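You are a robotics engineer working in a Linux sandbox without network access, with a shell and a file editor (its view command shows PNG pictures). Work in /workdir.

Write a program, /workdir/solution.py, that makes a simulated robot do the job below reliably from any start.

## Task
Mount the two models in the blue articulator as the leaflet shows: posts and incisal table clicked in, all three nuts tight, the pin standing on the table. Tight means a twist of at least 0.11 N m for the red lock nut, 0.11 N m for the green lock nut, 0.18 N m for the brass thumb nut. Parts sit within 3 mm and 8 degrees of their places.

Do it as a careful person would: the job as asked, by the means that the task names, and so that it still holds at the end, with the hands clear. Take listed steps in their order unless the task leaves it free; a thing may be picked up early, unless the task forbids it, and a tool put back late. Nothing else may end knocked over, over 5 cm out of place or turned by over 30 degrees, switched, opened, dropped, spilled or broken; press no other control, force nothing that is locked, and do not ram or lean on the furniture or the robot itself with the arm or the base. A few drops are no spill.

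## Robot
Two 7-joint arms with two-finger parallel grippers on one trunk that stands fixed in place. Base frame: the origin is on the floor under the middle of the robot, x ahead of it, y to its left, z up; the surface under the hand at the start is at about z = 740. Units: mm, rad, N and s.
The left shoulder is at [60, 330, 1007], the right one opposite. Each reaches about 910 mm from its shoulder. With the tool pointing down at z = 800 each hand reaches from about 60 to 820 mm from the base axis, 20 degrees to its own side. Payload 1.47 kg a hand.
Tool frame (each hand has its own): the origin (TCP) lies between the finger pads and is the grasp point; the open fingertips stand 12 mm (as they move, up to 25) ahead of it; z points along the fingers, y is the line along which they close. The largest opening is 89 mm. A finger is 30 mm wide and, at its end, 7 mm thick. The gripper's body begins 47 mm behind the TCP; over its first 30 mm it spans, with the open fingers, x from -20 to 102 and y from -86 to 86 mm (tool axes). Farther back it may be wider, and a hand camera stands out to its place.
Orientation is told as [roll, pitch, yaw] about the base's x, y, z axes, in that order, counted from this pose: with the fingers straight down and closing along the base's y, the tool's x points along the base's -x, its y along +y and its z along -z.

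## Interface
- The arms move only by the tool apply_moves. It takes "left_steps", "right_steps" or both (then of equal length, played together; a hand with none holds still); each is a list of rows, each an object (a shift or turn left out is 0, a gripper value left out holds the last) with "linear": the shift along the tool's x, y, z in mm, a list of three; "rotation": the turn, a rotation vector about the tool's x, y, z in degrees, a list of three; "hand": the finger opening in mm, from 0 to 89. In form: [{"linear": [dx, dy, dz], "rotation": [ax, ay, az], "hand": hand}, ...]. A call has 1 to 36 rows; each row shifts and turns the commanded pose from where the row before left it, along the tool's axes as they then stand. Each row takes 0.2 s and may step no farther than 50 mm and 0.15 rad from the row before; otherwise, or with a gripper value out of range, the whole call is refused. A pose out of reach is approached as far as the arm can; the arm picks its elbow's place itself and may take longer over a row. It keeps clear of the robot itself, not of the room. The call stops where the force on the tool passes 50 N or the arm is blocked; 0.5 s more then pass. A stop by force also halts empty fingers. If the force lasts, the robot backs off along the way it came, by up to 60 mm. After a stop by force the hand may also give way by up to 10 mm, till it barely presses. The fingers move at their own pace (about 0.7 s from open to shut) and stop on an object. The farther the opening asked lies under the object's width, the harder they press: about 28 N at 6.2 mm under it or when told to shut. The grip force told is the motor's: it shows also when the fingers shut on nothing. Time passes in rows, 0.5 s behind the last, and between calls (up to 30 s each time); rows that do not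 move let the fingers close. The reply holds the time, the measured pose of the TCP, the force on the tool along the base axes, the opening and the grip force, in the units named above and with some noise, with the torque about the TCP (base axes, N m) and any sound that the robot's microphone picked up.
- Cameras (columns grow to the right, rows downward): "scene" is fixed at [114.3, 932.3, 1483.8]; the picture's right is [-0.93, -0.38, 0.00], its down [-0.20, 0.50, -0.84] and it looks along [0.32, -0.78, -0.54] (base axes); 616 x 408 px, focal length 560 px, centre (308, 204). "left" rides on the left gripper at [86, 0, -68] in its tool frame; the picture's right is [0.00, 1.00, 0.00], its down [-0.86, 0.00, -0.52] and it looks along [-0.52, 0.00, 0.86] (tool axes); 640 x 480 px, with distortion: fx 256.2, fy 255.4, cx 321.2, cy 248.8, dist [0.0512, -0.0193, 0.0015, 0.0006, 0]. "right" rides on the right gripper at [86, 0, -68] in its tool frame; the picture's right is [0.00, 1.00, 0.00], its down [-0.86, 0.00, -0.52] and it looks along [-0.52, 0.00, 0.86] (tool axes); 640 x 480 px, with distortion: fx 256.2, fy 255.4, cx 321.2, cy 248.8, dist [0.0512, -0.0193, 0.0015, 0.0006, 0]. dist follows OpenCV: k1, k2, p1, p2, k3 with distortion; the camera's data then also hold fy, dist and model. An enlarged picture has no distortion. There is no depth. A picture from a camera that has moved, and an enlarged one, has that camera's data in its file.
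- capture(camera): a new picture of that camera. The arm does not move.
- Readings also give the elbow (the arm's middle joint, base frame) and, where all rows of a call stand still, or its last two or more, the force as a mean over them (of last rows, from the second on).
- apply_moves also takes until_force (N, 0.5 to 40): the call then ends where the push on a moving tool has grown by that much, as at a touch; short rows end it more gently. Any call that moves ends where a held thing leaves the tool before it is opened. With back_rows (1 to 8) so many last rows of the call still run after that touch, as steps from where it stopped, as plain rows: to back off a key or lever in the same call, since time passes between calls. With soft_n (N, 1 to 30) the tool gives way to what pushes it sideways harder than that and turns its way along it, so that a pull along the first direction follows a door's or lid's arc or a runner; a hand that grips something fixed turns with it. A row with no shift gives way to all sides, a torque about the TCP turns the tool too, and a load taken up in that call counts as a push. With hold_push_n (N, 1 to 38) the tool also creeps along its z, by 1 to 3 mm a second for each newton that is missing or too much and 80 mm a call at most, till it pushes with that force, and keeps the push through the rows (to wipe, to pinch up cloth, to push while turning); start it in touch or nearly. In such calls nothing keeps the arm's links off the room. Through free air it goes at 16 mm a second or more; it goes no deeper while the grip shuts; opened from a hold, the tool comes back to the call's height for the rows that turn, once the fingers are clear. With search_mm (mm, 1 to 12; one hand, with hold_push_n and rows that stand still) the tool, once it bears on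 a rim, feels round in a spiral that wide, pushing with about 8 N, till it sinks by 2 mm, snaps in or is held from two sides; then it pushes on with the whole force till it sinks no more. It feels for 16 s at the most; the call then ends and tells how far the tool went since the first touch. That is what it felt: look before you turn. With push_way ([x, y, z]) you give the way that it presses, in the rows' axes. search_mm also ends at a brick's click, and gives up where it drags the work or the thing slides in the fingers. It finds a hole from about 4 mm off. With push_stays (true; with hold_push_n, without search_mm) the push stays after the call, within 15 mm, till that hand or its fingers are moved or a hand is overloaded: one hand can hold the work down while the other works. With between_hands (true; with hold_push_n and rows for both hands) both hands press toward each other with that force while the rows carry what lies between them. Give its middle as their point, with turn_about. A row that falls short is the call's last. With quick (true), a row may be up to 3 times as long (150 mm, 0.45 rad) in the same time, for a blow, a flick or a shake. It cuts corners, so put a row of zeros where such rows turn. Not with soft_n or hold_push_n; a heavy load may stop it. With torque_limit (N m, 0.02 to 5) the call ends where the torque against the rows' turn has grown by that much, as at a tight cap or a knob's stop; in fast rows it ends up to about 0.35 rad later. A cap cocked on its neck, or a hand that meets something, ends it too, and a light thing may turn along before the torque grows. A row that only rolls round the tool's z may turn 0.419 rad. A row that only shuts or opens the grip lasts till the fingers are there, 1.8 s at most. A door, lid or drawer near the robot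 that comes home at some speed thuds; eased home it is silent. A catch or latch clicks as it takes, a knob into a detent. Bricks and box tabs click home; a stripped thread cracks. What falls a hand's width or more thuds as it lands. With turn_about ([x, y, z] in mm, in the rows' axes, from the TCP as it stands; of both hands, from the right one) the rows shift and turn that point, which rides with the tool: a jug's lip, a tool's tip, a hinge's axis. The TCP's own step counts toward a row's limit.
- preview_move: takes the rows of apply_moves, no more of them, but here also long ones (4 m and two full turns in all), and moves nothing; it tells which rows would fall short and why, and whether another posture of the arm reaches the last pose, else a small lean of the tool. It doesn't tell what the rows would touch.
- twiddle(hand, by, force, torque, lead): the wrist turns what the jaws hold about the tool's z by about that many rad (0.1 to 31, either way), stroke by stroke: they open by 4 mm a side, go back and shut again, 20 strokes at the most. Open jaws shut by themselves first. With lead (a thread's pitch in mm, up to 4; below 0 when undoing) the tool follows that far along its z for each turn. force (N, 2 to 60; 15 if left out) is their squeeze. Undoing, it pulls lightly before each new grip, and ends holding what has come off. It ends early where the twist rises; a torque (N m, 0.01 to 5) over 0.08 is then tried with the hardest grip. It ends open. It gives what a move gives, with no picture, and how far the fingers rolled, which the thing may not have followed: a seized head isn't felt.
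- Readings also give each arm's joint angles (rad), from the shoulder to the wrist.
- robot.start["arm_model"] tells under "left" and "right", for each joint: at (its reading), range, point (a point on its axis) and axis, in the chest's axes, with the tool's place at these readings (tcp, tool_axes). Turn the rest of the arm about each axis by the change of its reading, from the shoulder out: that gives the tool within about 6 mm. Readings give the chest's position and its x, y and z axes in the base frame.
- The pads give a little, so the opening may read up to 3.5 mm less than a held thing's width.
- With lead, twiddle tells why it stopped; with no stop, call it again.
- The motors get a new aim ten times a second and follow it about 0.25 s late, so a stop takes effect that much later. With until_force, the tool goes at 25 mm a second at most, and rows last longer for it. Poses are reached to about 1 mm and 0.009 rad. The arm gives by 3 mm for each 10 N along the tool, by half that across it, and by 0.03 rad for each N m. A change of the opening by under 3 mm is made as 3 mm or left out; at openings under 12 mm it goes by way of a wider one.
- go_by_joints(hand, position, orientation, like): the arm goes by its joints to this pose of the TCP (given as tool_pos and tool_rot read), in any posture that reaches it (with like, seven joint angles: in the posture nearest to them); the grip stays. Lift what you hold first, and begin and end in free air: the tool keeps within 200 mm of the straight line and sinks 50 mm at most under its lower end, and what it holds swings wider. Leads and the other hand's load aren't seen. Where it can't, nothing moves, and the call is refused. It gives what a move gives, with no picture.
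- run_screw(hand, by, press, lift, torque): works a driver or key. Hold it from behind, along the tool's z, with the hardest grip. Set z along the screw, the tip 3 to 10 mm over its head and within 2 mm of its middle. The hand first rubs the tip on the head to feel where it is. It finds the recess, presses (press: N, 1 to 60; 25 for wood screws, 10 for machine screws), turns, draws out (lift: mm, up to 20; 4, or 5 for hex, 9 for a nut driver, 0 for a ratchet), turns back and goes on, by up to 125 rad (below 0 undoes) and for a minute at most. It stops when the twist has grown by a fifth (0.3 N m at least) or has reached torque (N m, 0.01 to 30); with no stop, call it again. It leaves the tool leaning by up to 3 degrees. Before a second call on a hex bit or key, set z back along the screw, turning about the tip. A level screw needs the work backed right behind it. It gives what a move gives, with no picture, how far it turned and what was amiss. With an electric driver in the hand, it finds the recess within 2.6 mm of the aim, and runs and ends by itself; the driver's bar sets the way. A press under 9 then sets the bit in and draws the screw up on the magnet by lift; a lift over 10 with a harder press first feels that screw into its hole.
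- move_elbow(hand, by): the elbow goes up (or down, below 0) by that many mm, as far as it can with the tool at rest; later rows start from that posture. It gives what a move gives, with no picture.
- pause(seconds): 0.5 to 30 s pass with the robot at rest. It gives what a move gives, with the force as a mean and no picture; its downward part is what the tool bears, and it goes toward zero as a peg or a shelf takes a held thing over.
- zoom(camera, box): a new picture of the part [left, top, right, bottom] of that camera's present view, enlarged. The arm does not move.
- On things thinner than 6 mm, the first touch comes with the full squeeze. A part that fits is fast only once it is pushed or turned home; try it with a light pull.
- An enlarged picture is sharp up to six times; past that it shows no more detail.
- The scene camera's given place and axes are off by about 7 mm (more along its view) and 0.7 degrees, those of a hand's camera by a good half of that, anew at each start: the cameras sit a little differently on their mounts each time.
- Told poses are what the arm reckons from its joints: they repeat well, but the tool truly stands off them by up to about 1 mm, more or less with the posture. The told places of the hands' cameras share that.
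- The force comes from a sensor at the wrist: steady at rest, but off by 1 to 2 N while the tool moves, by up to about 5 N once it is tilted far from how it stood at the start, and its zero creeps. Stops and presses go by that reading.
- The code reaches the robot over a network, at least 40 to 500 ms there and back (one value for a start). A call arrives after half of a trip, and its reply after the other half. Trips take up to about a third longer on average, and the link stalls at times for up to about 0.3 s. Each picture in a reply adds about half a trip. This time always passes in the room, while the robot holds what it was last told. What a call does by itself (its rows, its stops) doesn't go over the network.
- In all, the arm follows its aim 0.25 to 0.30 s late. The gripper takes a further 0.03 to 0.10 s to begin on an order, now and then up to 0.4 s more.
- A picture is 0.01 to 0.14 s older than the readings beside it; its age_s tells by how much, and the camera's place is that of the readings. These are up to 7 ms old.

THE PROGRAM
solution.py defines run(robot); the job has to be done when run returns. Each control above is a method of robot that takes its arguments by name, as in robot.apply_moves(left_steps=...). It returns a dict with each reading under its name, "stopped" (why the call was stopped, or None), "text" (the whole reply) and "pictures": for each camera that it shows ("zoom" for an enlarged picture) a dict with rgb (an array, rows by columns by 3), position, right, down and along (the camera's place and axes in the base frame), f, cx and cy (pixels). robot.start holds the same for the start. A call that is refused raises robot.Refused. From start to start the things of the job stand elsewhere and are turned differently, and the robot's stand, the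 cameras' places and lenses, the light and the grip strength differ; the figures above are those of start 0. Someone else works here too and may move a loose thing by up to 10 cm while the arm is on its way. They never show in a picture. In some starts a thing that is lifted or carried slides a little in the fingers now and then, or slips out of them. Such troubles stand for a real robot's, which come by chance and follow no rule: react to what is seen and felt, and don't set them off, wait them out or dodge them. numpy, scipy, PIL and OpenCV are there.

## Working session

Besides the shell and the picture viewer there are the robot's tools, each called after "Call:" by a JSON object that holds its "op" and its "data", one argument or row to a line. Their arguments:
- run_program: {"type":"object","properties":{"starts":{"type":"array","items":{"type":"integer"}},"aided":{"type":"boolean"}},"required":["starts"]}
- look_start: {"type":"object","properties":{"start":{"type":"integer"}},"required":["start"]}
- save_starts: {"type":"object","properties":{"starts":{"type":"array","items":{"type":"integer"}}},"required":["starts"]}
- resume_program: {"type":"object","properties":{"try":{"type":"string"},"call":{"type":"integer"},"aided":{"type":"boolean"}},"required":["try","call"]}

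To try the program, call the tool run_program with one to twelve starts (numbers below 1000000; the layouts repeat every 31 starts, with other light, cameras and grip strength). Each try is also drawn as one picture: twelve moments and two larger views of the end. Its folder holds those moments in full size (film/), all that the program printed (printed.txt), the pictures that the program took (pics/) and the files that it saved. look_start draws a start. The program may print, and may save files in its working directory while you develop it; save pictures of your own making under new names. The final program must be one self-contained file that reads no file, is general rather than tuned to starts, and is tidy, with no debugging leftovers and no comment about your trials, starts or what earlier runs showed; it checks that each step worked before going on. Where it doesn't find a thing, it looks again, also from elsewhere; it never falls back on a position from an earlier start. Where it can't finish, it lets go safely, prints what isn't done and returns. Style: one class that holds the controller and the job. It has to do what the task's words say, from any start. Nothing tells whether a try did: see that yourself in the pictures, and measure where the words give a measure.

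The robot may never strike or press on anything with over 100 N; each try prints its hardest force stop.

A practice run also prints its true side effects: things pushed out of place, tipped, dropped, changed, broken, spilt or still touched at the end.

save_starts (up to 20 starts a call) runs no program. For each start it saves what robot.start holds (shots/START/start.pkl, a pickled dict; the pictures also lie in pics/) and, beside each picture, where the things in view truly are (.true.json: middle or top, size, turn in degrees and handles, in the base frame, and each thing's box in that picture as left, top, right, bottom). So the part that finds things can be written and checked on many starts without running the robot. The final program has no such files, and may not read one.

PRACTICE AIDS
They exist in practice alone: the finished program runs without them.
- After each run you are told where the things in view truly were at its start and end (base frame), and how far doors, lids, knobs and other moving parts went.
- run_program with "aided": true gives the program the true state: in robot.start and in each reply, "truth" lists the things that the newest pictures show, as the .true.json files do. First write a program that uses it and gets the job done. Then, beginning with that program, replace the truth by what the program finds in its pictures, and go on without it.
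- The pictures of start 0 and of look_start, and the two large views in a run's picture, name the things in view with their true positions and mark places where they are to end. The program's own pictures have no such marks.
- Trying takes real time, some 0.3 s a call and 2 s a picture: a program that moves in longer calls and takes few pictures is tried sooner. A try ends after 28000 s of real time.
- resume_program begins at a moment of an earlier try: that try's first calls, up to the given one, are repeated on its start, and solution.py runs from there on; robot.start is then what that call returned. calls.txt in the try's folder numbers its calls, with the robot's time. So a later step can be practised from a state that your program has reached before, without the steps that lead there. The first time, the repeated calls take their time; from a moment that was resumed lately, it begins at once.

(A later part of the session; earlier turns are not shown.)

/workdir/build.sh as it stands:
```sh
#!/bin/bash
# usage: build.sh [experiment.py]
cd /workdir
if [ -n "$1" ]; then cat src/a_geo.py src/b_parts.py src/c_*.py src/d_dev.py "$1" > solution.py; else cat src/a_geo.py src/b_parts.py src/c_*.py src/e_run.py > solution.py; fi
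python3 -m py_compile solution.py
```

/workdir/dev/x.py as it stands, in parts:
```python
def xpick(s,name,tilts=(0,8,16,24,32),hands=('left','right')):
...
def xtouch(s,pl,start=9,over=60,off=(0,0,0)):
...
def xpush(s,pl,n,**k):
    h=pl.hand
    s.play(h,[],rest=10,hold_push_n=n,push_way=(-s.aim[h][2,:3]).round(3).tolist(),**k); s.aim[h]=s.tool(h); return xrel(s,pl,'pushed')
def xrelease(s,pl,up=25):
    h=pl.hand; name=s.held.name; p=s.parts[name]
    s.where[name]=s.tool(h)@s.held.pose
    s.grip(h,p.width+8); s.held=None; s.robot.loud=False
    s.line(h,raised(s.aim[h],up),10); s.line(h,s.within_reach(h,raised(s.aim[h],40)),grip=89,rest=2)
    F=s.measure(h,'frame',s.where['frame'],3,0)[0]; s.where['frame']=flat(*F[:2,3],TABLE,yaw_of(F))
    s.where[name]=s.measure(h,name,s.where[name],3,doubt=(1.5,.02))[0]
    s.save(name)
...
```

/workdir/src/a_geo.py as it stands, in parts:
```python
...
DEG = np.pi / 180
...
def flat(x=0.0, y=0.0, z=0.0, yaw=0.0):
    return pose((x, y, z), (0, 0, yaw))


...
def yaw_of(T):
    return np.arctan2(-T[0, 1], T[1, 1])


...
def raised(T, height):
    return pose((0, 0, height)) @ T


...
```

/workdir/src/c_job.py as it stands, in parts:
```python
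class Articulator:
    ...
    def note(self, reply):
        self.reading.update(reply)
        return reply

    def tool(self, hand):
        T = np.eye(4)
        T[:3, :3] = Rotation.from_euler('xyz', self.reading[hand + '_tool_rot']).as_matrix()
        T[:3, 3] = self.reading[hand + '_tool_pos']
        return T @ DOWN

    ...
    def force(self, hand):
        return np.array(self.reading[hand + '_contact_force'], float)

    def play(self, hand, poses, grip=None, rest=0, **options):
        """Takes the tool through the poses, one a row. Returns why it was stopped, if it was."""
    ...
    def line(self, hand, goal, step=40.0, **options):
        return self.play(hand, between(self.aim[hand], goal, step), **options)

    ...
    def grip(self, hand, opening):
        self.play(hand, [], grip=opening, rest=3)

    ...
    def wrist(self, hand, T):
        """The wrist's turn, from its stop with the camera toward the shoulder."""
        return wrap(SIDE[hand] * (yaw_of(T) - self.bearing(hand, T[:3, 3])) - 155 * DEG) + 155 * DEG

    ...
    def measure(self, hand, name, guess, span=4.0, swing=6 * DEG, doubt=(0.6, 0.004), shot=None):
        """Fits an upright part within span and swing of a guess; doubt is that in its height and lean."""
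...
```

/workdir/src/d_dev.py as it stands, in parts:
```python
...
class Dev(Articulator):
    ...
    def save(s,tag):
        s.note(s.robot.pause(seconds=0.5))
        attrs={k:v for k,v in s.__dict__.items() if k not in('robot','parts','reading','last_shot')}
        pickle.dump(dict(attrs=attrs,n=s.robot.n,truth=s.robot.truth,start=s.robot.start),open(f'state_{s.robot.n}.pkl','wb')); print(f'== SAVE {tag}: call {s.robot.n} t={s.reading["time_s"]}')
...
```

```bash
cd /workdir; cut -c1-320 runs/014_start0/printed.txt | head -24
```

```text
PLAN green nut right 5.6 [467.    70.   768.89] rpy[180.   0.  12.]
  #281 measure green nut 0.78 [467.14  69.37 740.04] rpy[  0.   0. 162.] d=[-0.3  0.6  0. ] (0.2s)
   #283 t=550.8  until_force=6 [467.1, 69.0, 769.8] F [0.1, -0.1, 0.1] M [0.03, 0.04, 0.01] w 37.2 | 
   #284 t=552.4  [467.1, 69.0, 769.9] F [0.1, -0.1, 0.2] M [0.03, 0.04, 0.01] w 24.8 | 
   #285 t=554.2  [467.5, 69.0, 809.9] F [0.2, -0.3, -0.1] M [0.05, 0.05, 0.01] w 24.8 | 
  #286 held green nut 0.85 change [-0.18  0.5  -0.04] rpy[-0.1  0.2 -0. ] w=24.8
right 15.979664597385437
  #288 held green nut 0.91 change [ 0.02  0.02 -0.03] rpy[0. 0. 0.] w=24.8
  #289 measure frame 0.71 [562.55 -56.29 739.31] rpy[  0.   -0.1 -83.6] d=[-0.7  0.4 -0.7] (0.1s)
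   #292 t=568.1  until_force=5 [627.9, -95.3, 866.8] F [0.3, -0.2, 0.0] M [0.05, 0.08, 0.01] w 24.8 | stopped in row 7 (right hand): TOUCH; 
touch [ 0.36  0.37 11.03] rpy[0.  0.1 0.3] [ 0.3 -0.2  0. ]
   #293 t=569.3 pause seconds=0.5 [627.9, -95.3, 866.7] F [0.2, -0.2, 0.3] M [0.05, 0.09, 0.01] w 24.8 | 
== SAVE nut on stud: call 293 t=569.3
   #294 t=572.1  hold_push_n=3 push_way=[0.005, -0.002, 1.0] soft_n=1 [627.5, -95.2, 860.4] F [-1.3, -0.8, 3.8] M [-0.04, 0.14, 0.02] w 24.8 | 
pushed [-0.05  0.3   4.63] rpy[0.  0.1 0.3] [-1.3 -0.8  3.8]
   #295 t=574.0  hold_push_n=3 soft_n=1 [627.4, -95.0, 860.4] F [-0.3, -0.5, 4.4] M [-0.01, 0.1, 0.03] w 24.8 | 
turned [-0.06  0.43  4.63] rpy[  0.1  -0.  -28.7] [-0.3 -0.5  4.4]
   #296 t=575.8  hold_push_n=3 soft_n=1 [627.6, -95.0, 860.4] F [0.6, 0.3, 2.7] M [-0.05, 0.04, 0.03] w 24.8 | 
turned [0.12 0.45 4.63] rpy[  0.    0.1 -57.5] [0.6 0.3 2.7]
   #297 t=577.6  hold_push_n=3 soft_n=1 [627.9, -94.9, 860.4] F [-0.1, -0.1, 3.2] M [0.0, 0.05, 0.03] w 24.8 | 
turned [0.31 0.59 4.63] rpy[ -0.2   0.2 -86.3] [-0.1 -0.1  3.2]
   #298 t=579.4  hold_push_n=3 soft_n=1 [628.0, -95.1, 860.3] F [0.5, 0.0, 2.7] M [0.02, 0.02, 0.03] w 24.8 | 
turned [0.49 0.6  4.53] rpy[  -0.4    0.5 -114.9] [0.5 0.  2.7]
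   #299 t=581.2  hold_push_n=3 soft_n=1 [627.8, -95.0, 860.1] F [0.1, 0.1, 3.0] M [0.0, 0.06, 0.04] w 24.8 | 
```

```bash
cd /workdir
cat dev/x.py > dev/e6.py; cat >> dev/e6.py <<'EOF'
def run(robot):
    s=Dev(robot,'/workdir/runs/014_start0/state_306.pkl'); h='right'; s.robot.loud=True; s.robot.h=h
    s.held=None; s.where['green nut']=s.where['frame']@s.parts['green nut'].seat
    for k in range(3):
        r=s.note(s.robot.twiddle(hand=h,by=20,force=15,torque=0.17,lead=0.8)); s.aim[h]=s.tool(h)
        print({k:v for k,v in r.items() if k not in('text','truth','pictures') and not k.startswith(('left','chest','right_elbow'))})
        print([ (t['name'],t) for t in r.get('truth') or [] if 'green lock' in t['name']])
    s.save('twiddled')
    s.line(h,raised(s.aim[h],50),10,grip=60,rest=2); s.robot.loud=False
    s.measure(h,'frame',s.where['frame'],5,.1)
    s.measure(h,'green nut',s.where['green nut'],3,doubt=(2,.02))
EOF
./build.sh dev/e6.py
```

```text
(no output)
```

Call:
{"op": "resume_program", "data": {
  "try": "014_start0",
  "call": 306,
  "aided": true
}}

```text
start 0: the program ran to its end; ended at 742 s after 7 calls; force stops 0; side effects: none; picture: runs/015_start0/film.png
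truly, at the start (base frame, mm): articulator frame middle [556.0, -57.0, 750.0], turned -84.0 degrees; incisal pin middle [695.0, 70.0, 789.0], turned -105.0 degrees; black mounting plate middle [565.0, 76.0, 746.0], turned -110.0 degrees; white mounting plate middle [596.0, 182.0, 755.0], turned -55.0 degrees; yellow lower model middle [397.0, 199.0, 752.0], turned 79.0 degrees; purple bite record middle [401.0, -307.0, 744.0], turned 52.0 degrees; green upper model middle [722.0, -86.0, 754.0], turned -23.0 degrees; upper arm middle [618.0, -245.0, 748.0], turned 172.0 degrees; red post middle [710.0, 115.0, 793.0], turned -105.0 degrees; red lock nut middle [421.0, -68.0, 747.0], turned 64.0 degrees; green post middle [723.0, 165.0, 793.0], turned -105.0 degrees; green lock nut middle [467.0, 70.0, 747.0], turned 162.0 degrees; incisal table middle [506.0, -157.0, 747.0], turned -2.0 degrees; brass thumb nut middle [361.0, -57.0, 747.0], turned 157.0 degrees; small steel ring middle [499.0, 345.0, 767.0], turned -90.0 degrees; premolar die middle [519.0, -384.0, 763.0], turned -90.0 degrees
truly, at the end (base frame, mm): articulator frame middle [556.0, -57.0, 750.0], turned -83.0 degrees; incisal pin middle [694.0, 70.0, 789.0], turned -105.0 degrees; black mounting plate middle [563.0, -56.0, 758.0], turned 97.0 degrees; white mounting plate middle [564.0, -57.0, 824.0], turned 97.0 degrees; yellow lower model middle [562.0, -57.0, 772.0], turned -83.0 degrees; purple bite record middle [560.0, -57.0, 784.0], turned -83.0 degrees; green upper model middle [563.0, -57.0, 800.0], turned -83.0 degrees; upper arm middle [555.0, -58.0, 825.0], turned -83.0 degrees; red post middle [610.0, -5.0, 791.0], turned -83.0 degrees; red lock nut middle [421.0, -68.0, 747.0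], turned 64.0 degrees; green post middle [621.0, -96.0, 791.0], turned -83.0 degrees; green lock nut middle [628.0, -95.0, 833.0], turned -21.0 degrees; incisal table middle [501.0, -64.0, 760.0], turned 6.0 degrees; brass thumb nut middle [361.0, -57.0, 747.0], turned 157.0 degrees; large steel ring middle [499.0, 425.0, 767.0], turned -90.0 degrees; ring carrier middle [549.0, 560.0, 747.0], turned -90.0 degrees
 [0.2, -0.3, 0.2], 'right_mean force': [-0.02, -0.13, 0.28], 'right_ft_torque': [0.06, 0.06, 0.0], 'right_grip_width': 38.1, 'right_gripper_force': 0.0, 'right_joint angles': [0.651, 0.623, -0.34, 1.522, 0.234, 1.04, 2.731], 'fingers rolled': 16.93, 'strokes': 6}
[('green lock nut', {'name': 'green lock nut', 'centre': [628.0, -95.0, 835.0], 'size': [25.0, 25.0, 14.0], 'yaw': -172.0, 'tilt': 0, 'foot_top_z': [828.0, 842.0]})]
   #308 t=716.9 twiddle hand=right by=20 force=15 torque=0.17 lead=0.8 [627.4, -95.5, 858.8] F [0.1, 0.2, 0.5] M [-0.02, 0.04, 0.01] w 38.1 | fingers rolled: 15.882 / strokes: 6
{'stopped': None, 'time_s': 716.9, 'right_tool_pos': [627.4, -95.5, 858.8], 'right_tool_rot': [-0.007, -0.007, 0.48], 'right_contact_force': [0.1, 0.2, 0.5], 'right_mean force': [0.06, 0.21, 0.4], 'right_ft_torque': [-0.02, 0.04, 0.01], 'right_grip_width': 38.1, 'right_gripper_force': 0.1, 'right_joint angles': [0.705, 0.621, -0.4, 1.545, 0.262, 1.023, 2.899], 'fingers rolled': 15.882, 'strokes': 6}
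[('green lock nut', {'name': 'green lock nut', 'centre': [628.0, -95.0, 833.0], 'size': [25.0, 25.0, 14.0], 'yaw': -2.0, 'tilt': 0, 'foot_top_z': [826.0, 840.0]})]
   #309 t=737.4 twiddle hand=right by=20 force=15 torque=0.17 lead=0.8 [627.3, -95.2, 858.9] F [0.0, 0.2, 0.5] M [-0.02, 0.03, 0.01] w 38.1 | fingers rolled: 0.175 / strokes: 2 / stopped: the twist at the wrist rose to the torque asked for
{'stopped': 'the twist at the wrist rose to the torque asked for', 'time_s': 737.4, 'right_tool_pos': [627.3, -95.2, 858.9], 'right_tool_rot': [0.012, 0.0, -2.967], 'right_contact_force': [0.0, 0.2, 0.5], 'right_mean force': [0.05, 0.29, 0.38], 'right_ft_torque': [-0.02, 0.03, 0.01], 'right_grip_width': 38.1, 'right_gripper_force': 0.2, 'right_joint angles': [0.314, 0.593, 0.105, 1.536, -0.084, 1.019, 0.271], 'fingers rolled': 0.175, 'strokes': 2}
[('green lock nut', {'name': 'green lock nut', 'centre': [628.0, -95.0, 833.0], 'size': [25.0, 25.0, 14.0], 'yaw': -21.0, 'tilt': 0, 'foot_top_z': [826.0, 840.0]})]
   #310 t=738.7 pause seconds=0.5 [627.3, -95.2, 858.9] F [0.0, 0.3, 0.2] M [-0.03, 0.03, 0.01] w 38.1 | 
== SAVE twiddled: call 310 t=738.7
   #311 t=740.9  [627.2, -95.5, 909.1] F [0.2, 0.3, 0.1] M [-0.03, 0.05, 0.02] w 60.1 | 
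  #312 measure frame 0.69 [562.96 -56.5  739.68] rpy[  0.    0.  -83.7] d=[ 0.3  0.4 -0.3] (0.3s)
  #313 measure green nut 0.69 [628.58 -95.5  826.57] rpy[  0.3   0.1 -83.6] d=[0.3 1.1 0.8] rel [46.31 61.26 86.57] rpy[0.3 0.1 0. ] (0.0s)
```

```bash
cd /workdir; cut -c1-900 runs/015_start0/printed.txt | head -8
```

```text
   #307 t=656.0 twiddle hand=right by=20 force=15 torque=0.17 lead=0.8 [628.9, -95.6, 858.7] F [0.2, -0.3, 0.2] M [0.06, 0.06, 0.0] w 38.1 | fingers rolled: 16.93 / strokes: 6
{'stopped': None, 'time_s': 656.0, 'right_tool_pos': [628.9, -95.6, 858.7], 'right_tool_rot': [0.007, 0.002, 0.66], 'right_contact_force': [0.2, -0.3, 0.2], 'right_mean force': [-0.02, -0.13, 0.28], 'right_ft_torque': [0.06, 0.06, 0.0], 'right_grip_width': 38.1, 'right_gripper_force': 0.0, 'right_joint angles': [0.651, 0.623, -0.34, 1.522, 0.234, 1.04, 2.731], 'fingers rolled': 16.93, 'strokes': 6}
[('green lock nut', {'name': 'green lock nut', 'centre': [628.0, -95.0, 835.0], 'size': [25.0, 25.0, 14.0], 'yaw': -172.0, 'tilt': 0, 'foot_top_z': [828.0, 842.0]})]
   #308 t=716.9 twiddle hand=right by=20 force=15 torque=0.17 lead=0.8 [627.4, -95.5, 858.8] F [0.1, 0.2, 0.5] M [-0.02, 0.04, 0.01] w 38.1 | fingers rolled: 15.882 / strokes: 6
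{'stopped': None, 'time_s': 716.9, 'right_tool_pos': [627.4, -95.5, 858.8], 'right_tool_rot': [-0.007, -0.007, 0.48], 'right_contact_force': [0.1, 0.2, 0.5], 'right_mean force': [0.06, 0.21, 0.4], 'right_ft_torque': [-0.02, 0.04, 0.01], 'right_grip_width': 38.1, 'right_gripper_force': 0.1, 'right_joint angles': [0.705, 0.621, -0.4, 1.545, 0.262, 1.023, 2.899], 'fingers rolled': 15.882, 'strokes': 6}
[('green lock nut', {'name': 'green lock nut', 'centre': [628.0, -95.0, 833.0], 'size': [25.0, 25.0, 14.0], 'yaw': -2.0, 'tilt': 0, 'foot_top_z': [826.0, 840.0]})]
   #309 t=737.4 twiddle hand=right by=20 force=15 torque=0.17 lead=0.8 [627.3, -95.2, 858.9] F [0.0, 0.2, 0.5] M [-0.02, 0.03, 0.01] w 38.1 | fingers rolled: 0.175 / strokes: 2 / stopped: the twist at the wrist rose to the torque asked for
{'stopped': 'the twist at the wrist rose to the torque asked for', 'time_s': 737.4, 'right_tool_pos': [627.3, -95.2, 858.9], 'right_tool_rot': [0.012, 0.0, -2.967], 'right_contact_force': [0.0, 0.2, 0.5], 'right_mean force': [0.05, 0.29, 0.38], 'right_ft_torque': [-0.02, 0.03, 0.01], 'right_grip_width': 38.1, 'right_gripper_force': 0.2, 'right_joint angles': [0.314, 0.593, 0.105, 1.536, -0.084, 1.019, 0.271], 'fingers rolled': 0.175, 'strokes': 2}
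```

```bash
cd /workdir
cat dev/x.py > dev/e6.py; cat >> dev/e6.py <<'EOF'
def roll(s,h,angle,step=0.2,**k):
    n=int(np.ceil(abs(angle)/step)); A=s.aim[h]
    return s.play(h,[A@flat(yaw=angle*(i+1)/n) for i in range(n)],**k)
def tr(s,h):
    s.robot.zoom(camera=h,box=[0,0,640,480]); t=s.robot.truth
    return [(n[:9],t[n]['centre'],t[n]['yaw']) for n in ('articulator frame','green lock nut')]
def run(robot):
    s=Dev(robot,'/workdir/runs/015_start0/state_310.pkl'); h='right'; s.robot.h=h
    s.grip(h,0)
    for k in range(10):
        roll(s,h,0.04,rest=3); print(round(yaw_of(s.tool(h))/DEG,1),s.reading['right_ft_torque'],s.force(h),s.reading['right_gripper_force'],tr(s,h),s.reading.get('heard'))
    s.robot.loud=True
    s.play(h,[],rest=10,hold_push_n=20,soft_n=3);s.robot.loud=False
    for k in range(12):
        roll(s,h,0.05,rest=3,hold_push_n=20); print(round(yaw_of(s.tool(h))/DEG,1),s.reading['right_ft_torque'],s.force(h),s.reading['right_gripper_force'],tr(s,h),s.reading.get('heard'))
    s.grip(h,36)
EOF
./build.sh dev/e6.py
```

```text
(no output)
```

Call:
{"op": "resume_program", "data": {
  "try": "015_start0",
  "call": 310,
  "aided": true
}}

```text
start 0: the program ran to its end; ended at 790 s after 47 calls; force stops 0; side effects: none; picture: runs/016_start0/film.png
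truly, at the start (base frame, mm): articulator frame middle [556.0, -57.0, 750.0], turned -84.0 degrees; incisal pin middle [695.0, 70.0, 789.0], turned -105.0 degrees; black mounting plate middle [565.0, 76.0, 746.0], turned -110.0 degrees; white mounting plate middle [596.0, 182.0, 755.0], turned -55.0 degrees; yellow lower model middle [397.0, 199.0, 752.0], turned 79.0 degrees; purple bite record middle [401.0, -307.0, 744.0], turned 52.0 degrees; green upper model middle [722.0, -86.0, 754.0], turned -23.0 degrees; upper arm middle [618.0, -245.0, 748.0], turned 172.0 degrees; red post middle [710.0, 115.0, 793.0], turned -105.0 degrees; red lock nut middle [421.0, -68.0, 747.0], turned 64.0 degrees; green post middle [723.0, 165.0, 793.0], turned -105.0 degrees; green lock nut middle [467.0, 70.0, 747.0], turned 162.0 degrees; incisal table middle [506.0, -157.0, 747.0], turned -2.0 degrees; brass thumb nut middle [361.0, -57.0, 747.0], turned 157.0 degrees; small steel ring middle [499.0, 345.0, 767.0], turned -90.0 degrees; premolar die middle [519.0, -384.0, 763.0], turned -90.0 degrees
truly, at the end (base frame, mm): articulator frame middle [557.0, -57.0, 750.0], turned -83.0 degrees; incisal pin middle [694.0, 70.0, 789.0], turned -105.0 degrees; black mounting plate middle [563.0, -56.0, 758.0], turned 97.0 degrees; white mounting plate middle [564.0, -57.0, 824.0], turned 97.0 degrees; yellow lower model middle [563.0, -57.0, 772.0], turned -83.0 degrees; purple bite record middle [560.0, -57.0, 784.0], turned -83.0 degrees; green upper model middle [563.0, -57.0, 800.0], turned -84.0 degrees; upper arm middle [555.0, -58.0, 825.0], turned -83.0 degrees; red post middle [610.0, -5.0, 791.0], turned -83.0 degrees; red lock nut middle [421.0, -68.0, 747.0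], turned 64.0 degrees; green post middle [621.0, -96.0, 791.0], turned -83.0 degrees; green lock nut middle [628.0, -95.0, 833.0], turned -24.0 degrees; incisal table middle [501.0, -64.0, 760.0], turned 6.0 degrees; brass thumb nut middle [361.0, -57.0, 747.0], turned 157.0 degrees; post rack middle [706.0, 114.0, 752.0], turned -105.0 degrees; large steel ring middle [499.0, 425.0, 767.0], turned -90.0 degrees
.9 [('articulat', [556.0, -57.0, 750.0], -83.0), ('green loc', [628.0, -95.0, 833.0], -24.0)] None
174.2 [0.02, 0.04, 0.17] [-0.2 -0.2  0.5] 28.1 [('articulat', [556.0, -57.0, 750.0], -83.0), ('green loc', [628.0, -95.0, 833.0], -24.0)] None
171.8 [-0.03, 0.1, 0.2] [0.  0.  0.4] 27.7 [('articulat', [556.0, -57.0, 750.0], -83.0), ('green loc', [628.0, -95.0, 833.0], -24.0)] None
169.8 [-0.02, 0.08, 0.3] [0.4 0.4 0.3] 27.8 [('articulat', [556.0, -57.0, 750.0], -83.0), ('green loc', [628.0, -95.0, 833.0], -24.0)] None
167.7 [-0.03, 0.06, 0.36] [0.4 0.2 0.4] 28.2 [('articulat', [556.0, -57.0, 750.0], -83.0), ('green loc', [628.0, -95.0, 833.0], -24.0)] None
   #332 t=764.5  hold_push_n=20 soft_n=3 [628.4, -94.9, 858.4] F [-3.5, -1.5, 20.0] M [-0.07, 0.08, 0.2] w 24.5 | 
164.6 [-0.1, 0.17, 0.22] [-3.6 -1.2 20.1] 27.7 [('articulat', [556.0, -57.0, 751.0], -83.0), ('green loc', [628.0, -95.0, 833.0], -24.0)] None
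161.7 [-0.05, 0.14, 0.18] [-3.4 -0.8 19.3] 27.5 [('articulat', [556.0, -57.0, 751.0], -83.0), ('green loc', [628.0, -95.0, 833.0], -24.0)] None
158.5 [-0.07, 0.13, 0.2] [-3.2 -1.4 19.1] 27.9 [('articulat', [556.0, -57.0, 751.0], -83.0), ('green loc', [628.0, -95.0, 833.0], -24.0)] None
155.6 [-0.09, 0.17, 0.13] [-4.  -2.1 20.8] 27.3 [('articulat', [556.0, -57.0, 751.0], -83.0), ('green loc', [628.0, -95.0, 833.0], -24.0)] None
152.9 [-0.05, 0.17, 0.11] [-3.  -1.7 19.3] 27.8 [('articulat', [556.0, -57.0, 750.0], -83.0), ('green loc', [628.0, -95.0, 833.0], -24.0)] None
150.1 [-0.07, 0.18, 0.06] [-3.2 -1.5 19.7] 27.6 [('articulat', [556.0, -57.0, 751.0], -83.0), ('green loc', [628.0, -95.0, 833.0], -24.0)] None
147.1 [-0.08, 0.2, 0.05] [-2.8 -1.3 19.4] 27.8 [('articulat', [556.0, -57.0, 750.0], -83.0), ('green loc', [628.0, -95.0, 833.0], -24.0)] None
143.9 [-0.03, 0.22, 0.09] [-3.4 -1.7 20.8] 28.0 [('articulat', [556.0, -57.0, 751.0], -83.0), ('green loc', [628.0, -95.0, 833.0], -24.0)] None
141.5 [-0.05, 0.15, 0.22] [-1.6 -1.  20.1] 27.6 [('articulat', [556.0, -57.0, 750.0], -83.0), ('green loc', [628.0, -95.0, 833.0], -24.0)] None
138.7 [-0.05, 0.12, 0.26] [-1.1 -1.1 19.2] 28.0 [('articulat', [556.0, -57.0, 750.0], -83.0), ('green loc', [628.0, -95.0, 833.0], -24.0)] None
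136.1 [-0.14, 0.3, 0.47] [-0.5 -1.3 19.6] 27.6 [('articulat', [557.0, -57.0, 750.0], -83.0), ('green loc', [628.0, -95.0, 833.0], -24.0)] None
133.5 [-0.14, 0.4, 0.47] [-0.1 -1.5 20.2] 28.0 [('articulat', [557.0, -57.0, 750.0], -83.0), ('green loc', [628.0, -95.0, 833.0], -24.0)] None
```

```bash
cd /workdir; cut -c1-170 runs/016_start0/printed.txt | head -7
```

```text
-172.0 [-0.02, 0.06, 0.21] [0.4 0.  0.5] 28.3 [('articulat', [556.0, -57.0, 750.0], -83.0), ('green loc', [628.0, -95.0, 833.0], -23.0)] None
-174.0 [-0.03, 0.1, 0.29] [0.2 0.1 0.5] 27.7 [('articulat', [556.0, -57.0, 750.0], -83.0), ('green loc', [628.0, -95.0, 833.0], -24.0)] None
-176.4 [0.0, 0.07, 0.27] [0.3 0.1 0.1] 27.5 [('articulat', [556.0, -57.0, 750.0], -83.0), ('green loc', [628.0, -95.0, 833.0], -24.0)] None
-178.8 [0.05, 0.07, 0.24] [0.1 0.  0.5] 28.1 [('articulat', [556.0, -57.0, 750.0], -83.0), ('green loc', [628.0, -95.0, 833.0], -24.0)] None
178.9 [0.02, 0.07, 0.2] [0.1 0.1 0.4] 28.0 [('articulat', [556.0, -57.0, 750.0], -83.0), ('green loc', [628.0, -95.0, 833.0], -24.0)] None
176.4 [0.03, 0.08, 0.17] [ 0.3 -0.2  0.4] 27.9 [('articulat', [556.0, -57.0, 750.0], -83.0), ('green loc', [628.0, -95.0, 833.0], -24.0)] None
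174.2 [0.02, 0.04, 0.17] [-0.2 -0.2  0.5] 28.1 [('articulat', [556.0, -57.0, 750.0], -83.0), ('green loc', [628.0, -95.0, 833.0], -24.0)] None
```

```bash
cd /workdir
cat dev/x.py > dev/e6.py; cat >> dev/e6.py <<'EOF'
def tr(s,h,name):
    s.robot.zoom(camera=h,box=[0,0,640,480]); t=s.robot.truth
    return [(n[:9],t[n]['centre'],t[n]['yaw']) for n in ('articulator frame',name)]
def run(robot):
    s=Dev(robot,'/workdir/runs/015_start0/state_310.pkl'); h='right'; s.robot.h=h
    s.line(h,raised(s.aim[h],50),10,rest=1)
    for name,tn,lead,tq in (('red nut','red lock nut',.8,(.22,)),('brass nut','brass thumb nut',1,(.3,.6))):
        pl=xpick(s,name,(0,)); h=pl.hand
        xtouch(s,pl,20); xpush(s,pl,3,soft_n=1); s.held=None; s.where[name]=pl.seat
        for q in tq:
          for k in range(5 if q<.5 else 1):
            r=s.note(s.robot.twiddle(hand=h,by=12,force=15,torque=q,lead=lead)); s.aim[h]=s.tool(h); print(tr(s,h,tn))
            if r['stopped']: break
        s.line(h,raised(s.aim[h],50),10,grip=60,rest=2); s.robot.loud=False
        s.measure(h,'frame',s.where['frame'],5,.1)
        s.measure(h,name,s.where[name],3,doubt=(2,.02)); s.save(name)
    pl=xpick(s,'pin'); xtouch(s,pl,72,over=90); xpush(s,pl,3,soft_n=1); xrelease(s,pl)
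EOF
./build.sh dev/e6.py
```

```text
(no output)
```

Call:
{"op": "resume_program", "data": {
  "try": "015_start0",
  "call": 310,
  "aided": true
}}

```text
start 0: the program ran to its end; ended at 1213 s after 78 calls; force stops 0; side effects: none; picture: runs/017_start0/film.png
truly, at the start (base frame, mm): articulator frame middle [556.0, -57.0, 750.0], turned -84.0 degrees; incisal pin middle [695.0, 70.0, 789.0], turned -105.0 degrees; black mounting plate middle [565.0, 76.0, 746.0], turned -110.0 degrees; white mounting plate middle [596.0, 182.0, 755.0], turned -55.0 degrees; yellow lower model middle [397.0, 199.0, 752.0], turned 79.0 degrees; purple bite record middle [401.0, -307.0, 744.0], turned 52.0 degrees; green upper model middle [722.0, -86.0, 754.0], turned -23.0 degrees; upper arm middle [618.0, -245.0, 748.0], turned 172.0 degrees; red post middle [710.0, 115.0, 793.0], turned -105.0 degrees; red lock nut middle [421.0, -68.0, 747.0], turned 64.0 degrees; green post middle [723.0, 165.0, 793.0], turned -105.0 degrees; green lock nut middle [467.0, 70.0, 747.0], turned 162.0 degrees; incisal table middle [506.0, -157.0, 747.0], turned -2.0 degrees; brass thumb nut middle [361.0, -57.0, 747.0], turned 157.0 degrees; small steel ring middle [499.0, 345.0, 767.0], turned -90.0 degrees; premolar die middle [519.0, -384.0, 763.0], turned -90.0 degrees
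truly, at the end (base frame, mm): articulator frame middle [563.0, -48.0, 750.0], turned -147.0 degrees; incisal pin middle [471.0, -66.0, 745.0], turned -74.0 degrees; black mounting plate middle [566.0, -54.0, 758.0], turned 33.0 degrees; white mounting plate middle [565.0, -55.0, 824.0], turned 29.0 degrees; yellow lower model middle [566.0, -53.0, 772.0], turned -149.0 degrees; purple bite record middle [564.0, -51.0, 784.0], turned -149.0 degrees; green upper model middle [565.0, -54.0, 800.0], turned -150.0 degrees; upper arm middle [560.0, -48.0, 825.0], turned -146.0 degrees; red post middle [634.0, -73.0, 791.0], turned -147.0 degrees; red lock nut middle [638.0, -79.0, 833.0], turned -145.0 degrees; green post middle [557.0, -123.0, 791.0], turned -147.0 degrees; green lock nut middle [561.0, -129.0, 833.0], turned -85.0 degrees; incisal table middle [533.0, -2.0, 760.0], turned -57.0 degrees; brass thumb nut middle [565.0, -55.0, 832.0], turned 47.0 degrees; left incisor segment middle [520.0, -486.0, 765.0], turned -90.0 degrees; bridge die middle [519.0, -452.0, 763.0], turned -90.0 degrees
15 torque=0.3 lead=1 [562.6, -55.3, 859.8] F [0.3, 0.0, 0.3] M [0.01, 0.1, 0.03] w 41.5 | fingers rolled: 2.025 / strokes: 3 / stopped: the twist at the wrist rose to the torque asked for
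[('articulat', [556.0, -57.0, 750.0], -85.0), ('brass thu', [562.0, -55.0, 832.0], 110.0)]
   #360 t=1159.6 twiddle hand=right by=12 force=15 torque=0.6 lead=1 [564.1, -56.2, 860.1] F [0.2, 0.0, 0.1] M [0.01, 0.08, 0.03] w 40.9 | fingers rolled: 4.102 / strokes: 4 / stopped: it turns too hard, or the strokes slip, at about 0.47 N m
[('articulat', [563.0, -48.0, 750.0], -147.0), ('brass thu', [565.0, -55.0, 832.0], 47.0)]
   #362 t=1162.2  [564.1, -56.3, 910.2] F [0.2, 0.1, 0.1] M [0.0, 0.08, 0.02] w 60.1 | 
  #363 measure frame 0.09 [561.2  -51.93 740.  ] rpy[ -0.  -0. -83.] d=[-4.7 -1.4  0. ] (0.2s)
  #364 measure brass nut 0.86 [564.75 -55.46 824.96] rpy[  0.3   0.3 126.3] d=[-0.2 -1.9  0.5] rel [-0.82  1.75 84.96] rpy[   0.3    0.3 -150. ] (0.0s)
== SAVE brass nut: call 365 t=1164.4
PLAN pin left 6.1 [695.    70.   842.46] rpy[180.   0. -45.]
  #369 measure pin 0.89 [691.54  68.28 746.29] rpy[  -1.6   -2.4 -105. ] d=[ 2.6 -2.9  0.3] (0.1s)
   #371 t=1180.0  until_force=6 [695.3, 72.3, 842.1] F [0.5, 0.4, 0.4] M [-0.09, 0.08, 0.0] w 25.7 | 
   #372 t=1181.6  [695.4, 72.3, 842.2] F [0.5, 0.3, 0.5] M [-0.05, 0.06, 0.0] w 13.9 | 
   #373 t=1183.4  [695.6, 72.4, 882.2] F [0.7, 0.1, 0.2] M [-0.04, 0.11, -0.01] w 13.9 | 
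  #374 held pin 0.82 change [ 0.57  1.26 -0.18] rpy[ 0.6 -0.8 -0. ] w=13.9
  #376 held pin 0.92 change [-0.01  0.01 -0.06] rpy[ 0. -0. -0.] w=13.9
  #377 measure frame 0.04 [561.42 -54.88 739.93] rpy[ -0.   -0.  -84.3] d=[-1.8 -1.5 -0.1] (0.1s)
   #380 t=1199.0  until_force=5 [499.4, -59.6, 882.0] F [0.6, 0.4, 0.0] M [-0.08, 0.09, 0.0] w 13.9 | 
   #381 t=1203.4  until_force=5 [498.5, -59.1, 854.5] F [0.6, 0.4, 0.3] M [-0.09, 0.1, 0.0] w 13.9 | 
touch [-2.32 -0.1  -8.82] rpy[-0.2 -0.   0. ] [0.6 0.4 0.3]
   #382 t=1206.2  hold_push_n=3 push_way=[0.023, 0.005, 1.0] soft_n=1 [498.3, -59.2, 841.5] F [0.8, 0.4, 0.1] M [-0.08, 0.12, 0.0] w 13.9 | 
pushed [ -2.52  -0.23 -21.82] rpy[-0.2  0.1  0. ] [0.8 0.4 0.1]
   #383 t=1207.8  [498.4, -59.2, 841.8] F [0.8, 0.5, 0.3] M [-0.1, 0.12, 0.0] w 21.7 | 
  #386 measure frame 0.04 [564.41 -52.35 739.95] rpy[ -0.   -0.  -84.8] d=[-2.2  3.2 -0.1] (0.1s)
  #387 measure pin 0.17 [494.85 -61.93 745.25] rpy[ -0.2   0.  -54.2] d=[ 0.4 -4.2  0.1] rel [  3.26 -70.13   5.25] rpy[-0.2  0.  30.6] (0.0s)
== SAVE pin: call 388 t=1212.7
```

```bash
cd /workdir; cut -c1-300 runs/017_start0/printed.txt | head -52
```

```text
PLAN red nut right 8.0 [421.   -68.   768.89] rpy[180.   0. 169.]
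  #313 measure red nut 0.79 [420.43 -67.63 740.25] rpy[ 0. -0. 64.] d=[0.1 0.7 0.3] (0.2s)
   #315 t=753.3  until_force=6 [420.3, -67.0, 768.8] F [0.1, 0.1, 0.4] M [0.0, 0.04, 0.02] w 37.2 | 
   #316 t=754.9  [420.3, -67.0, 769.0] F [0.2, 0.3, 0.5] M [-0.02, 0.05, 0.02] w 23.9 | 
   #317 t=756.7  [420.3, -67.1, 809.3] F [0.4, 0.2, 0.0] M [-0.02, 0.09, 0.01] w 23.9 | 
  #318 held red nut 0.93 change [ 0.6   0.41 -0.01] rpy[0.2 0.1 0. ] w=23.9
  #320 held red nut 0.95 change [0.03 0.08 0.08] rpy[ 0. -0. -0.] w=23.9
  #321 measure frame 0.64 [562.65 -56.61 740.02] rpy[  0.1  -0.  -83.8] d=[0.3 0.1 0. ] (0.1s)
   #324 t=771.2  until_force=5 [617.5, -4.0, 859.5] F [0.2, 0.2, 0.6] M [0.04, 0.09, 0.01] w 23.9 | stopped in row 14 (right hand): TOUCH; 
touch [-0.13  0.06  4.77] rpy[ 0.1 -0.2  0.1] [0.2 0.2 0.6]
   #325 t=774.0  hold_push_n=3 push_way=[0.004, -0.003, 1.0] soft_n=1 [617.5, -4.0, 859.5] F [-0.4, 0.0, 3.0] M [-0.02, 0.07, 0.02] w 23.9 | 
pushed [-0.07  0.08  4.77] rpy[ 0.1 -0.3  0.1] [-0.4  0.   3. ]
   #326 t=815.4 twiddle hand=right by=12 force=15 torque=0.22 lead=0.8 [617.8, -4.1, 858.7] F [0.1, 0.3, 0.1] M [-0.04, 0.04, 0.01] w 37.5 | fingers rolled: 12.008 / strokes: 5
[('articulat', [556.0, -57.0, 750.0], -83.0), ('red lock ', [618.0, -4.0, 836.0], -52.0)]
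   #328 t=865.6 twiddle hand=right by=12 force=15 torque=0.22 lead=0.8 [617.1, -4.1, 858.1] F [0.5, 0.5, 0.4] M [-0.07, 0.12, 0.01] w 37.5 | fingers rolled: 12.008 / strokes: 5
[('articulat', [556.0, -57.0, 750.0], -83.0), ('red lock ', [617.0, -4.0, 835.0], -19.0)]
   #330 t=915.1 twiddle hand=right by=12 force=15 torque=0.22 lead=0.8 [617.1, -4.2, 857.1] F [0.2, 0.4, 0.4] M [-0.05, 0.08, 0.01] w 37.5 | fingers rolled: 12.008 / strokes: 5
[('articulat', [556.0, -57.0, 750.0], -83.0), ('red lock ', [617.0, -4.0, 833.0], 13.0)]
   #332 t=939.0 twiddle hand=right by=12 force=15 torque=0.22 lead=0.8 [617.2, -4.5, 856.8] F [0.4, 0.4, 0.5] M [-0.05, 0.1, 0.01] w 36.9 | fingers rolled: 1.571 / strokes: 3 / stopped: the twist at the wrist rose to the torque asked for
[('articulat', [556.0, -57.0, 750.0], -83.0), ('red lock ', [617.0, -4.0, 833.0], -82.0)]
   #334 t=941.6  [617.1, -4.6, 906.7] F [0.3, 0.3, 0.3] M [-0.04, 0.09, 0.02] w 60.1 | 
  #335 measure frame 0.64 [563.03 -56.25 740.34] rpy[  0.2   0.  -83.8] d=[-0.3  0.4  0.3] (0.3s)
  #336 measure red nut 0.77 [618.06  -3.95 826.3 ] rpy[  0.2  -0.  -83.8] d=[-0.3  0.6  0.5] rel [-46.35  60.8   86.3 ] rpy[ 0.2 -0.  -0. ] (0.0s)
== SAVE red nut: call 337 t=943.9
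PLAN brass nut right 5.8 [361.   -57.   768.77] rpy[-180.    0.  172.]
  #339 measure brass nut 0.75 [361.11 -56.76 740.31] rpy[  0.  -0. 157.] d=[-0.  -0.3  0.3] (0.0s)
   #341 t=954.2  until_force=6 [361.0, -56.9, 768.8] F [0.5, 0.3, 0.6] M [-0.05, 0.11, 0.02] w 39.7 | 
   #342 t=955.8  [361.0, -56.9, 769.0] F [0.5, 0.0, 0.7] M [-0.04, 0.13, 0.02] w 26.7 | 
   #343 t=957.6  [360.5, -57.1, 808.7] F [0.4, 0.4, -0.2] M [-0.05, 0.1, 0.02] w 26.7 | 
  #344 held brass nut 0.95 change [-0.13  0.04 -0.07] rpy[ 0.3 -0.2 -0. ] w=26.7
  #346 held brass nut 0.90 change [-0.02 -0.02 -0.05] rpy[ 0. -0. -0.] w=26.7
  #347 measure frame 0.82 [563.1  -56.47 739.49] rpy[  0.1  -0.  -83.7] d=[-0.1  0.5 -0.5] (0.1s)
   #350 t=968.7  until_force=5 [562.8, -56.2, 859.9] F [0.3, 0.2, 0.8] M [0.01, 0.11, 0.03] w 26.7 | stopped in row 13 (right hand): TOUCH; 
touch [ 0.02 -0.2   6.29] rpy[ 0.   0.1 -0.1] [0.3 0.2 0.8]
   #351 t=971.5  hold_push_n=3 push_way=[0.007, -0.003, 1.0] soft_n=1 [562.9, -56.2, 859.8] F [0.0, -0.1, 3.0] M [0.03, 0.09, 0.02] w 26.7 | 
pushed [-0.04 -0.28  6.19] rpy[ 0.   0.1 -0.1] [ 0.  -0.1  3. ]
   #352 t=1012.6 twiddle hand=right by=12 force=15 torque=0.3 lead=1 [562.2, -56.5, 858.8] F [0.2, 0.1, 0.5] M [0.0, 0.09, 0.02] w 41.2 | fingers rolled: 12.008 / strokes: 5
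[('articulat', [556.0, -57.0, 750.0], -83.0), ('brass thu', [563.0, -56.0, 836.0], 160.0)]
   #354 t=1054.5 twiddle hand=right by=12 force=15 torque=0.3 lead=1 [563.0, -54.9, 859.1] F [0.2, 0.2, 0.3] M [-0.01, 0.08, 0.02] w 41.2 | fingers rolled: 12.008 / strokes: 5
[('articulat', [556.0, -57.0, 750.0], -83.0), ('brass thu', [563.0, -55.0, 834.0], -165.0)]
   #356 t=1104.3 twiddle hand=right by=12 force=15 torque=0.3 lead=1 [562.9, -54.3, 859.4] F [0.5, 0.3, 0.2] M [-0.03, 0.12, 0.02] w 41.5 | fingers rolled: 12.008 / strokes: 5
[('articulat', [556.0, -57.0, 750.0], -83.0), ('brass thu', [563.0, -55.0, 832.0], -130.0)]
   #358 t=1128.8 twiddle hand=right by=12 force=15 torque=0.3 lead=1 [562.6, -55.3, 859.8] F [0.3, 0.0, 0.3] M [0.01, 0.1, 0.03] w 41.5 | fingers rolled: 2.025 / strokes: 3 / stopped: the twist at the wrist rose to the torque asked for
[('articulat', [556.0, -57.0, 750.0], -85.0), ('brass thu', [562.0, -55.0, 832.0], 110.0)]
   #360 t=1159.6 twiddle hand=right by=12 force=15 torque=0.6 lead=1 [564.1, -56.2, 860.1] F [0.2, 0.0, 0.1] M [0.01, 0.08, 0.03] w 40.9 | fingers rolled: 4.102 / strokes: 4 / stopped: it turns too hard, or the strokes slip, at about 0.47 N m
[('articulat', [563.0, -48.0, 750.0], -147.0), ('brass thu', [565.0, -55.0, 832.0], 47.0)]
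   #362 t=1162.2  [564.1, -56.3, 910.2] F [0.2, 0.1, 0.1] M [0.0, 0.08, 0.02] w 60.1 | 
  #363 measure frame 0.09 [561.2  -51.93 740.  ] rpy[ -0.  -0. -83.] d=[-4.7 -1.4  0. ] (0.2s)
  #364 measure brass nut 0.86 [564.75 -55.46 824.96] rpy[  0.3   0.3 126.3] d=[-0.2 -1.9  0.5] rel [-0.82  1.75 84.96] rpy[   0.3    0.3 -150. ] (0.0s)
== SAVE brass nut: call 365 t=1164.4
PLAN pin left 6.1 [695.    70.   842.46] rpy[180.   0. -45.]
  #369 measure pin 0.89 [691.54  68.28 746.29] rpy[  -1.6   -2.4 -105. ] d=[ 2.6 -2.9  0.3] (0.1s)
```

```bash
cd /workdir
cat dev/x.py > dev/e6.py; cat >> dev/e6.py <<'EOF'
def tr(s,h,name):
    s.robot.zoom(camera=h,box=[0,0,640,480]); t=s.robot.truth
    return [(n[:9],t[n]['centre'],t[n]['yaw']) for n in ('articulator frame','white mounting plate',name)]
def roll(s,h,angle,step=0.2,**k):
    n=int(np.ceil(abs(angle)/step)); A=s.aim[h]
    return s.play(h,[A@flat(yaw=angle*(i+1)/n) for i in range(n)],**k)
def run(robot):
    s=Dev(robot,'/workdir/runs/017_start0/state_337.pkl'); h='right'; s.robot.h=h
    for name,tn,lead in (('brass nut','brass thumb nut',1),):
        pl=xpick(s,name,(0,)); h=pl.hand
        xtouch(s,pl,20); xpush(s,pl,3,soft_n=1); s.held=None; s.where[name]=pl.seat
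        for k in range(3):
            r=s.note(s.robot.twiddle(hand=h,by=31,force=15,torque=0.08,lead=lead)); s.aim[h]=s.tool(h); print(tr(s,h,tn),s.wrist(h,s.aim[h])/DEG)
            if r['stopped']: break
        s.save('run down')
        for k in range(2):
            roll(s,h,-0.9); s.grip(h,0); s.play(h,[],rest=8,hold_push_n=8,soft_n=2); roll(s,h,0.9,0.025,hold_push_n=8,torque_limit=0.27); print(tr(s,h,tn)); s.grip(h,40)
        s.line(h,raised(s.aim[h],50),10,grip=60,rest=2); s.robot.loud=False
        s.where['frame']=s.measure(h,'frame',s.where['frame'],5,.1)[0]
        s.measure(h,name,s.where[name],3,doubt=(2,.02)); s.save(name)
    pl=xpick(s,'pin'); xtouch(s,pl,72,over=90); xpush(s,pl,3,soft_n=1); xrelease(s,pl)
EOF
./build.sh dev/e6.py
```

```text
(no output)
```

Call:
{"op": "resume_program", "data": {
  "try": "017_start0",
  "call": 337,
  "aided": true
}}

```text
start 0: the program ran to its end; ended at 1201 s after 61 calls; force stops 0; side effects: none; picture: runs/018_start0/film.png
truly, at the start (base frame, mm): articulator frame middle [556.0, -57.0, 750.0], turned -84.0 degrees; incisal pin middle [695.0, 70.0, 789.0], turned -105.0 degrees; black mounting plate middle [565.0, 76.0, 746.0], turned -110.0 degrees; white mounting plate middle [596.0, 182.0, 755.0], turned -55.0 degrees; yellow lower model middle [397.0, 199.0, 752.0], turned 79.0 degrees; purple bite record middle [401.0, -307.0, 744.0], turned 52.0 degrees; green upper model middle [722.0, -86.0, 754.0], turned -23.0 degrees; upper arm middle [618.0, -245.0, 748.0], turned 172.0 degrees; red post middle [710.0, 115.0, 793.0], turned -105.0 degrees; red lock nut middle [421.0, -68.0, 747.0], turned 64.0 degrees; green post middle [723.0, 165.0, 793.0], turned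 -105.0 degrees; green lock nut middle [467.0, 70.0, 747.0], turned 162.0 degrees; incisal table middle [506.0, -157.0, 747.0], turned -2.0 degrees; brass thumb nut middle [361.0, -57.0, 747.0], turned 157.0 degrees; small steel ring middle [499.0, 345.0, 767.0], turned -90.0 degrees; premolar die middle [519.0, -384.0, 763.0], turned -90.0 degrees
truly, at the end (base frame, mm): articulator frame middle [556.0, -57.0, 750.0], turned -83.0 degrees; incisal pin middle [502.0, -64.0, 810.0], turned 126.0 degrees; black mounting plate middle [563.0, -56.0, 758.0], turned 96.0 degrees; white mounting plate middle [563.0, -56.0, 824.0], turned 92.0 degrees; yellow lower model middle [562.0, -57.0, 772.0], turned -85.0 degrees; purple bite record middle [559.0, -57.0, 784.0], turned -86.0 degrees; green upper model middle [562.0, -56.0, 800.0], turned -88.0 degrees; upper arm middle [555.0, -57.0, 825.0], turned -83.0 degrees; red post middle [610.0, -4.0, 791.0], turned -83.0 degrees; red lock nut middle [617.0, -4.0, 833.0], turned -82.0 degrees; green post middle [621.0, -96.0, 791.0], turned -83.0 degrees; green lock nut middle [628.0, -95.0, 833.0], turned -21.0 degrees; incisal table middle [501.0, -64.0, 760.0], turned 6.0 degrees; brass thumb nut middle [563.0, -56.0, 832.0], turned 111.0 degrees; left incisor segment middle [520.0, -486.0, 765.0], turned -90.0 degrees; bridge die middle [519.0, -452.0, 763.0], turned -90.0 degrees

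   #367 t=1141.5  hold_push_n=8 soft_n=2 [563.1, -55.8, 858.1] F [-1.0, -1.2, 7.7] M [0.0, 0.2, 0.05] w 27.9 | 
   #368 t=1145.1  hold_push_n=8 torque_limit=0.27 [562.9, -55.7, 856.6] F [0.5, 0.3, 1.1] M [-0.01, 0.1, 0.02] w 27.3 | stopped in row 11 (right hand): the torque grew by the amount asked; the commanded pose is now the measured one
[('articulat', [556.0, -57.0, 750.0], -83.0), ('white mou', [563.0, -56.0, 824.0], 91.0), ('brass thu', [563.0, -56.0, 832.0], 110.0)]
   #370 t=1147.1  [562.9, -55.7, 856.6] F [0.2, 0.2, 0.4] M [-0.01, 0.07, 0.02] w 40.3 | 
   #371 t=1149.3  [562.8, -55.9, 906.7] F [0.2, 0.0, 0.5] M [0.01, 0.09, 0.02] w 60.5 | 
  #372 measure frame 0.61 [562.81 -56.96 739.72] rpy[ -0.2  -0.  -83.8] d=[ 0.4 -0.2 -0.3] (0.4s)
  #373 measure brass nut 0.78 [563.19 -56.   825.33] rpy[ -0.1   0.4 126.3] d=[ 0.3 -0.5  0.8] rel [-0.87  0.25 85.62] rpy[  -0.3    0.4 -149.9] (0.1s)
== SAVE brass nut: call 374 t=1151.7
PLAN pin left 6.2 [695.    70.   842.46] rpy[180.   0. -45.]
  #379 measure pin 0.89 [691.64  68.44 746.25] rpy[  -1.5   -2.4 -105. ] d=[ 2.4 -2.8  0.2] (0.1s)
   #381 t=1166.8  until_force=6 [695.4, 71.8, 842.4] F [0.5, 0.6, 0.3] M [-0.11, 0.07, 0.0] w 25.7 | 
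   #382 t=1168.5  [695.4, 71.9, 842.5] F [0.7, 0.7, 0.3] M [-0.11, 0.09, 0.0] w 13.9 | 
   #383 t=1170.3  [694.9, 72.1, 882.7] F [0.5, 0.7, 0.0] M [-0.12, 0.08, 0.0] w 13.9 | 
  #384 held pin 0.81 change [ 1.01  1.11 -0.09] rpy[ 0.6 -0.8 -0. ] w=13.9
  #386 held pin 0.84 change [0.05 0.09 0.05] rpy[ 0. -0. -0.] w=13.9
  #387 measure frame 0.70 [562.53 -56.62 740.33] rpy[  0.1  -0.1 -83.6] d=[-0.4 -0.2  0.6] (0.1s)
   #390 t=1188.1  until_force=5 [501.2, -63.3, 881.4] F [0.4, 0.7, 0.0] M [-0.06, 0.09, 0.0] w 13.9 | 
   #391 t=1192.0  until_force=5 [501.7, -63.3, 863.9] F [0.8, 0.5, 0.9] M [-0.06, 0.13, -0.01] w 13.9 | stopped in row 16 (left hand): TOUCH; 
touch [-0.58 -1.    0.46] rpy[-0.1  0.1 -0.2] [0.8 0.5 0.9]
   #392 t=1194.8  hold_push_n=3 push_way=[0.016, 0.009, 1.0] soft_n=1 [501.8, -63.5, 863.9] F [0.4, 0.7, 2.9] M [-0.03, 0.12, -0.01] w 13.9 | 
pushed [-0.8  -0.97  0.46] rpy[-0.1  0.1 -0.2] [0.4 0.7 2.9]
   #393 t=1196.4  [501.8, -63.2, 862.8] F [0.7, 0.2, 0.2] M [-0.05, 0.11, 0.0] w 21.7 | 
  #396 measure frame 0.64 [562.48 -56.78 740.57] rpy[  0.   -0.1 -83.5] d=[ 0.1 -0.1  0.6] (0.1s)
  #397 measure pin 0.70 [501.34 -63.46 767.56] rpy[ -0.1  -0.  126.2] d=[0.6 0.6 0.1] rel [ -0.25 -61.51  27.56] rpy[  -0.1   -0.  -150.3] (0.1s)
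== SAVE pin: call 398 t=1201.4
```

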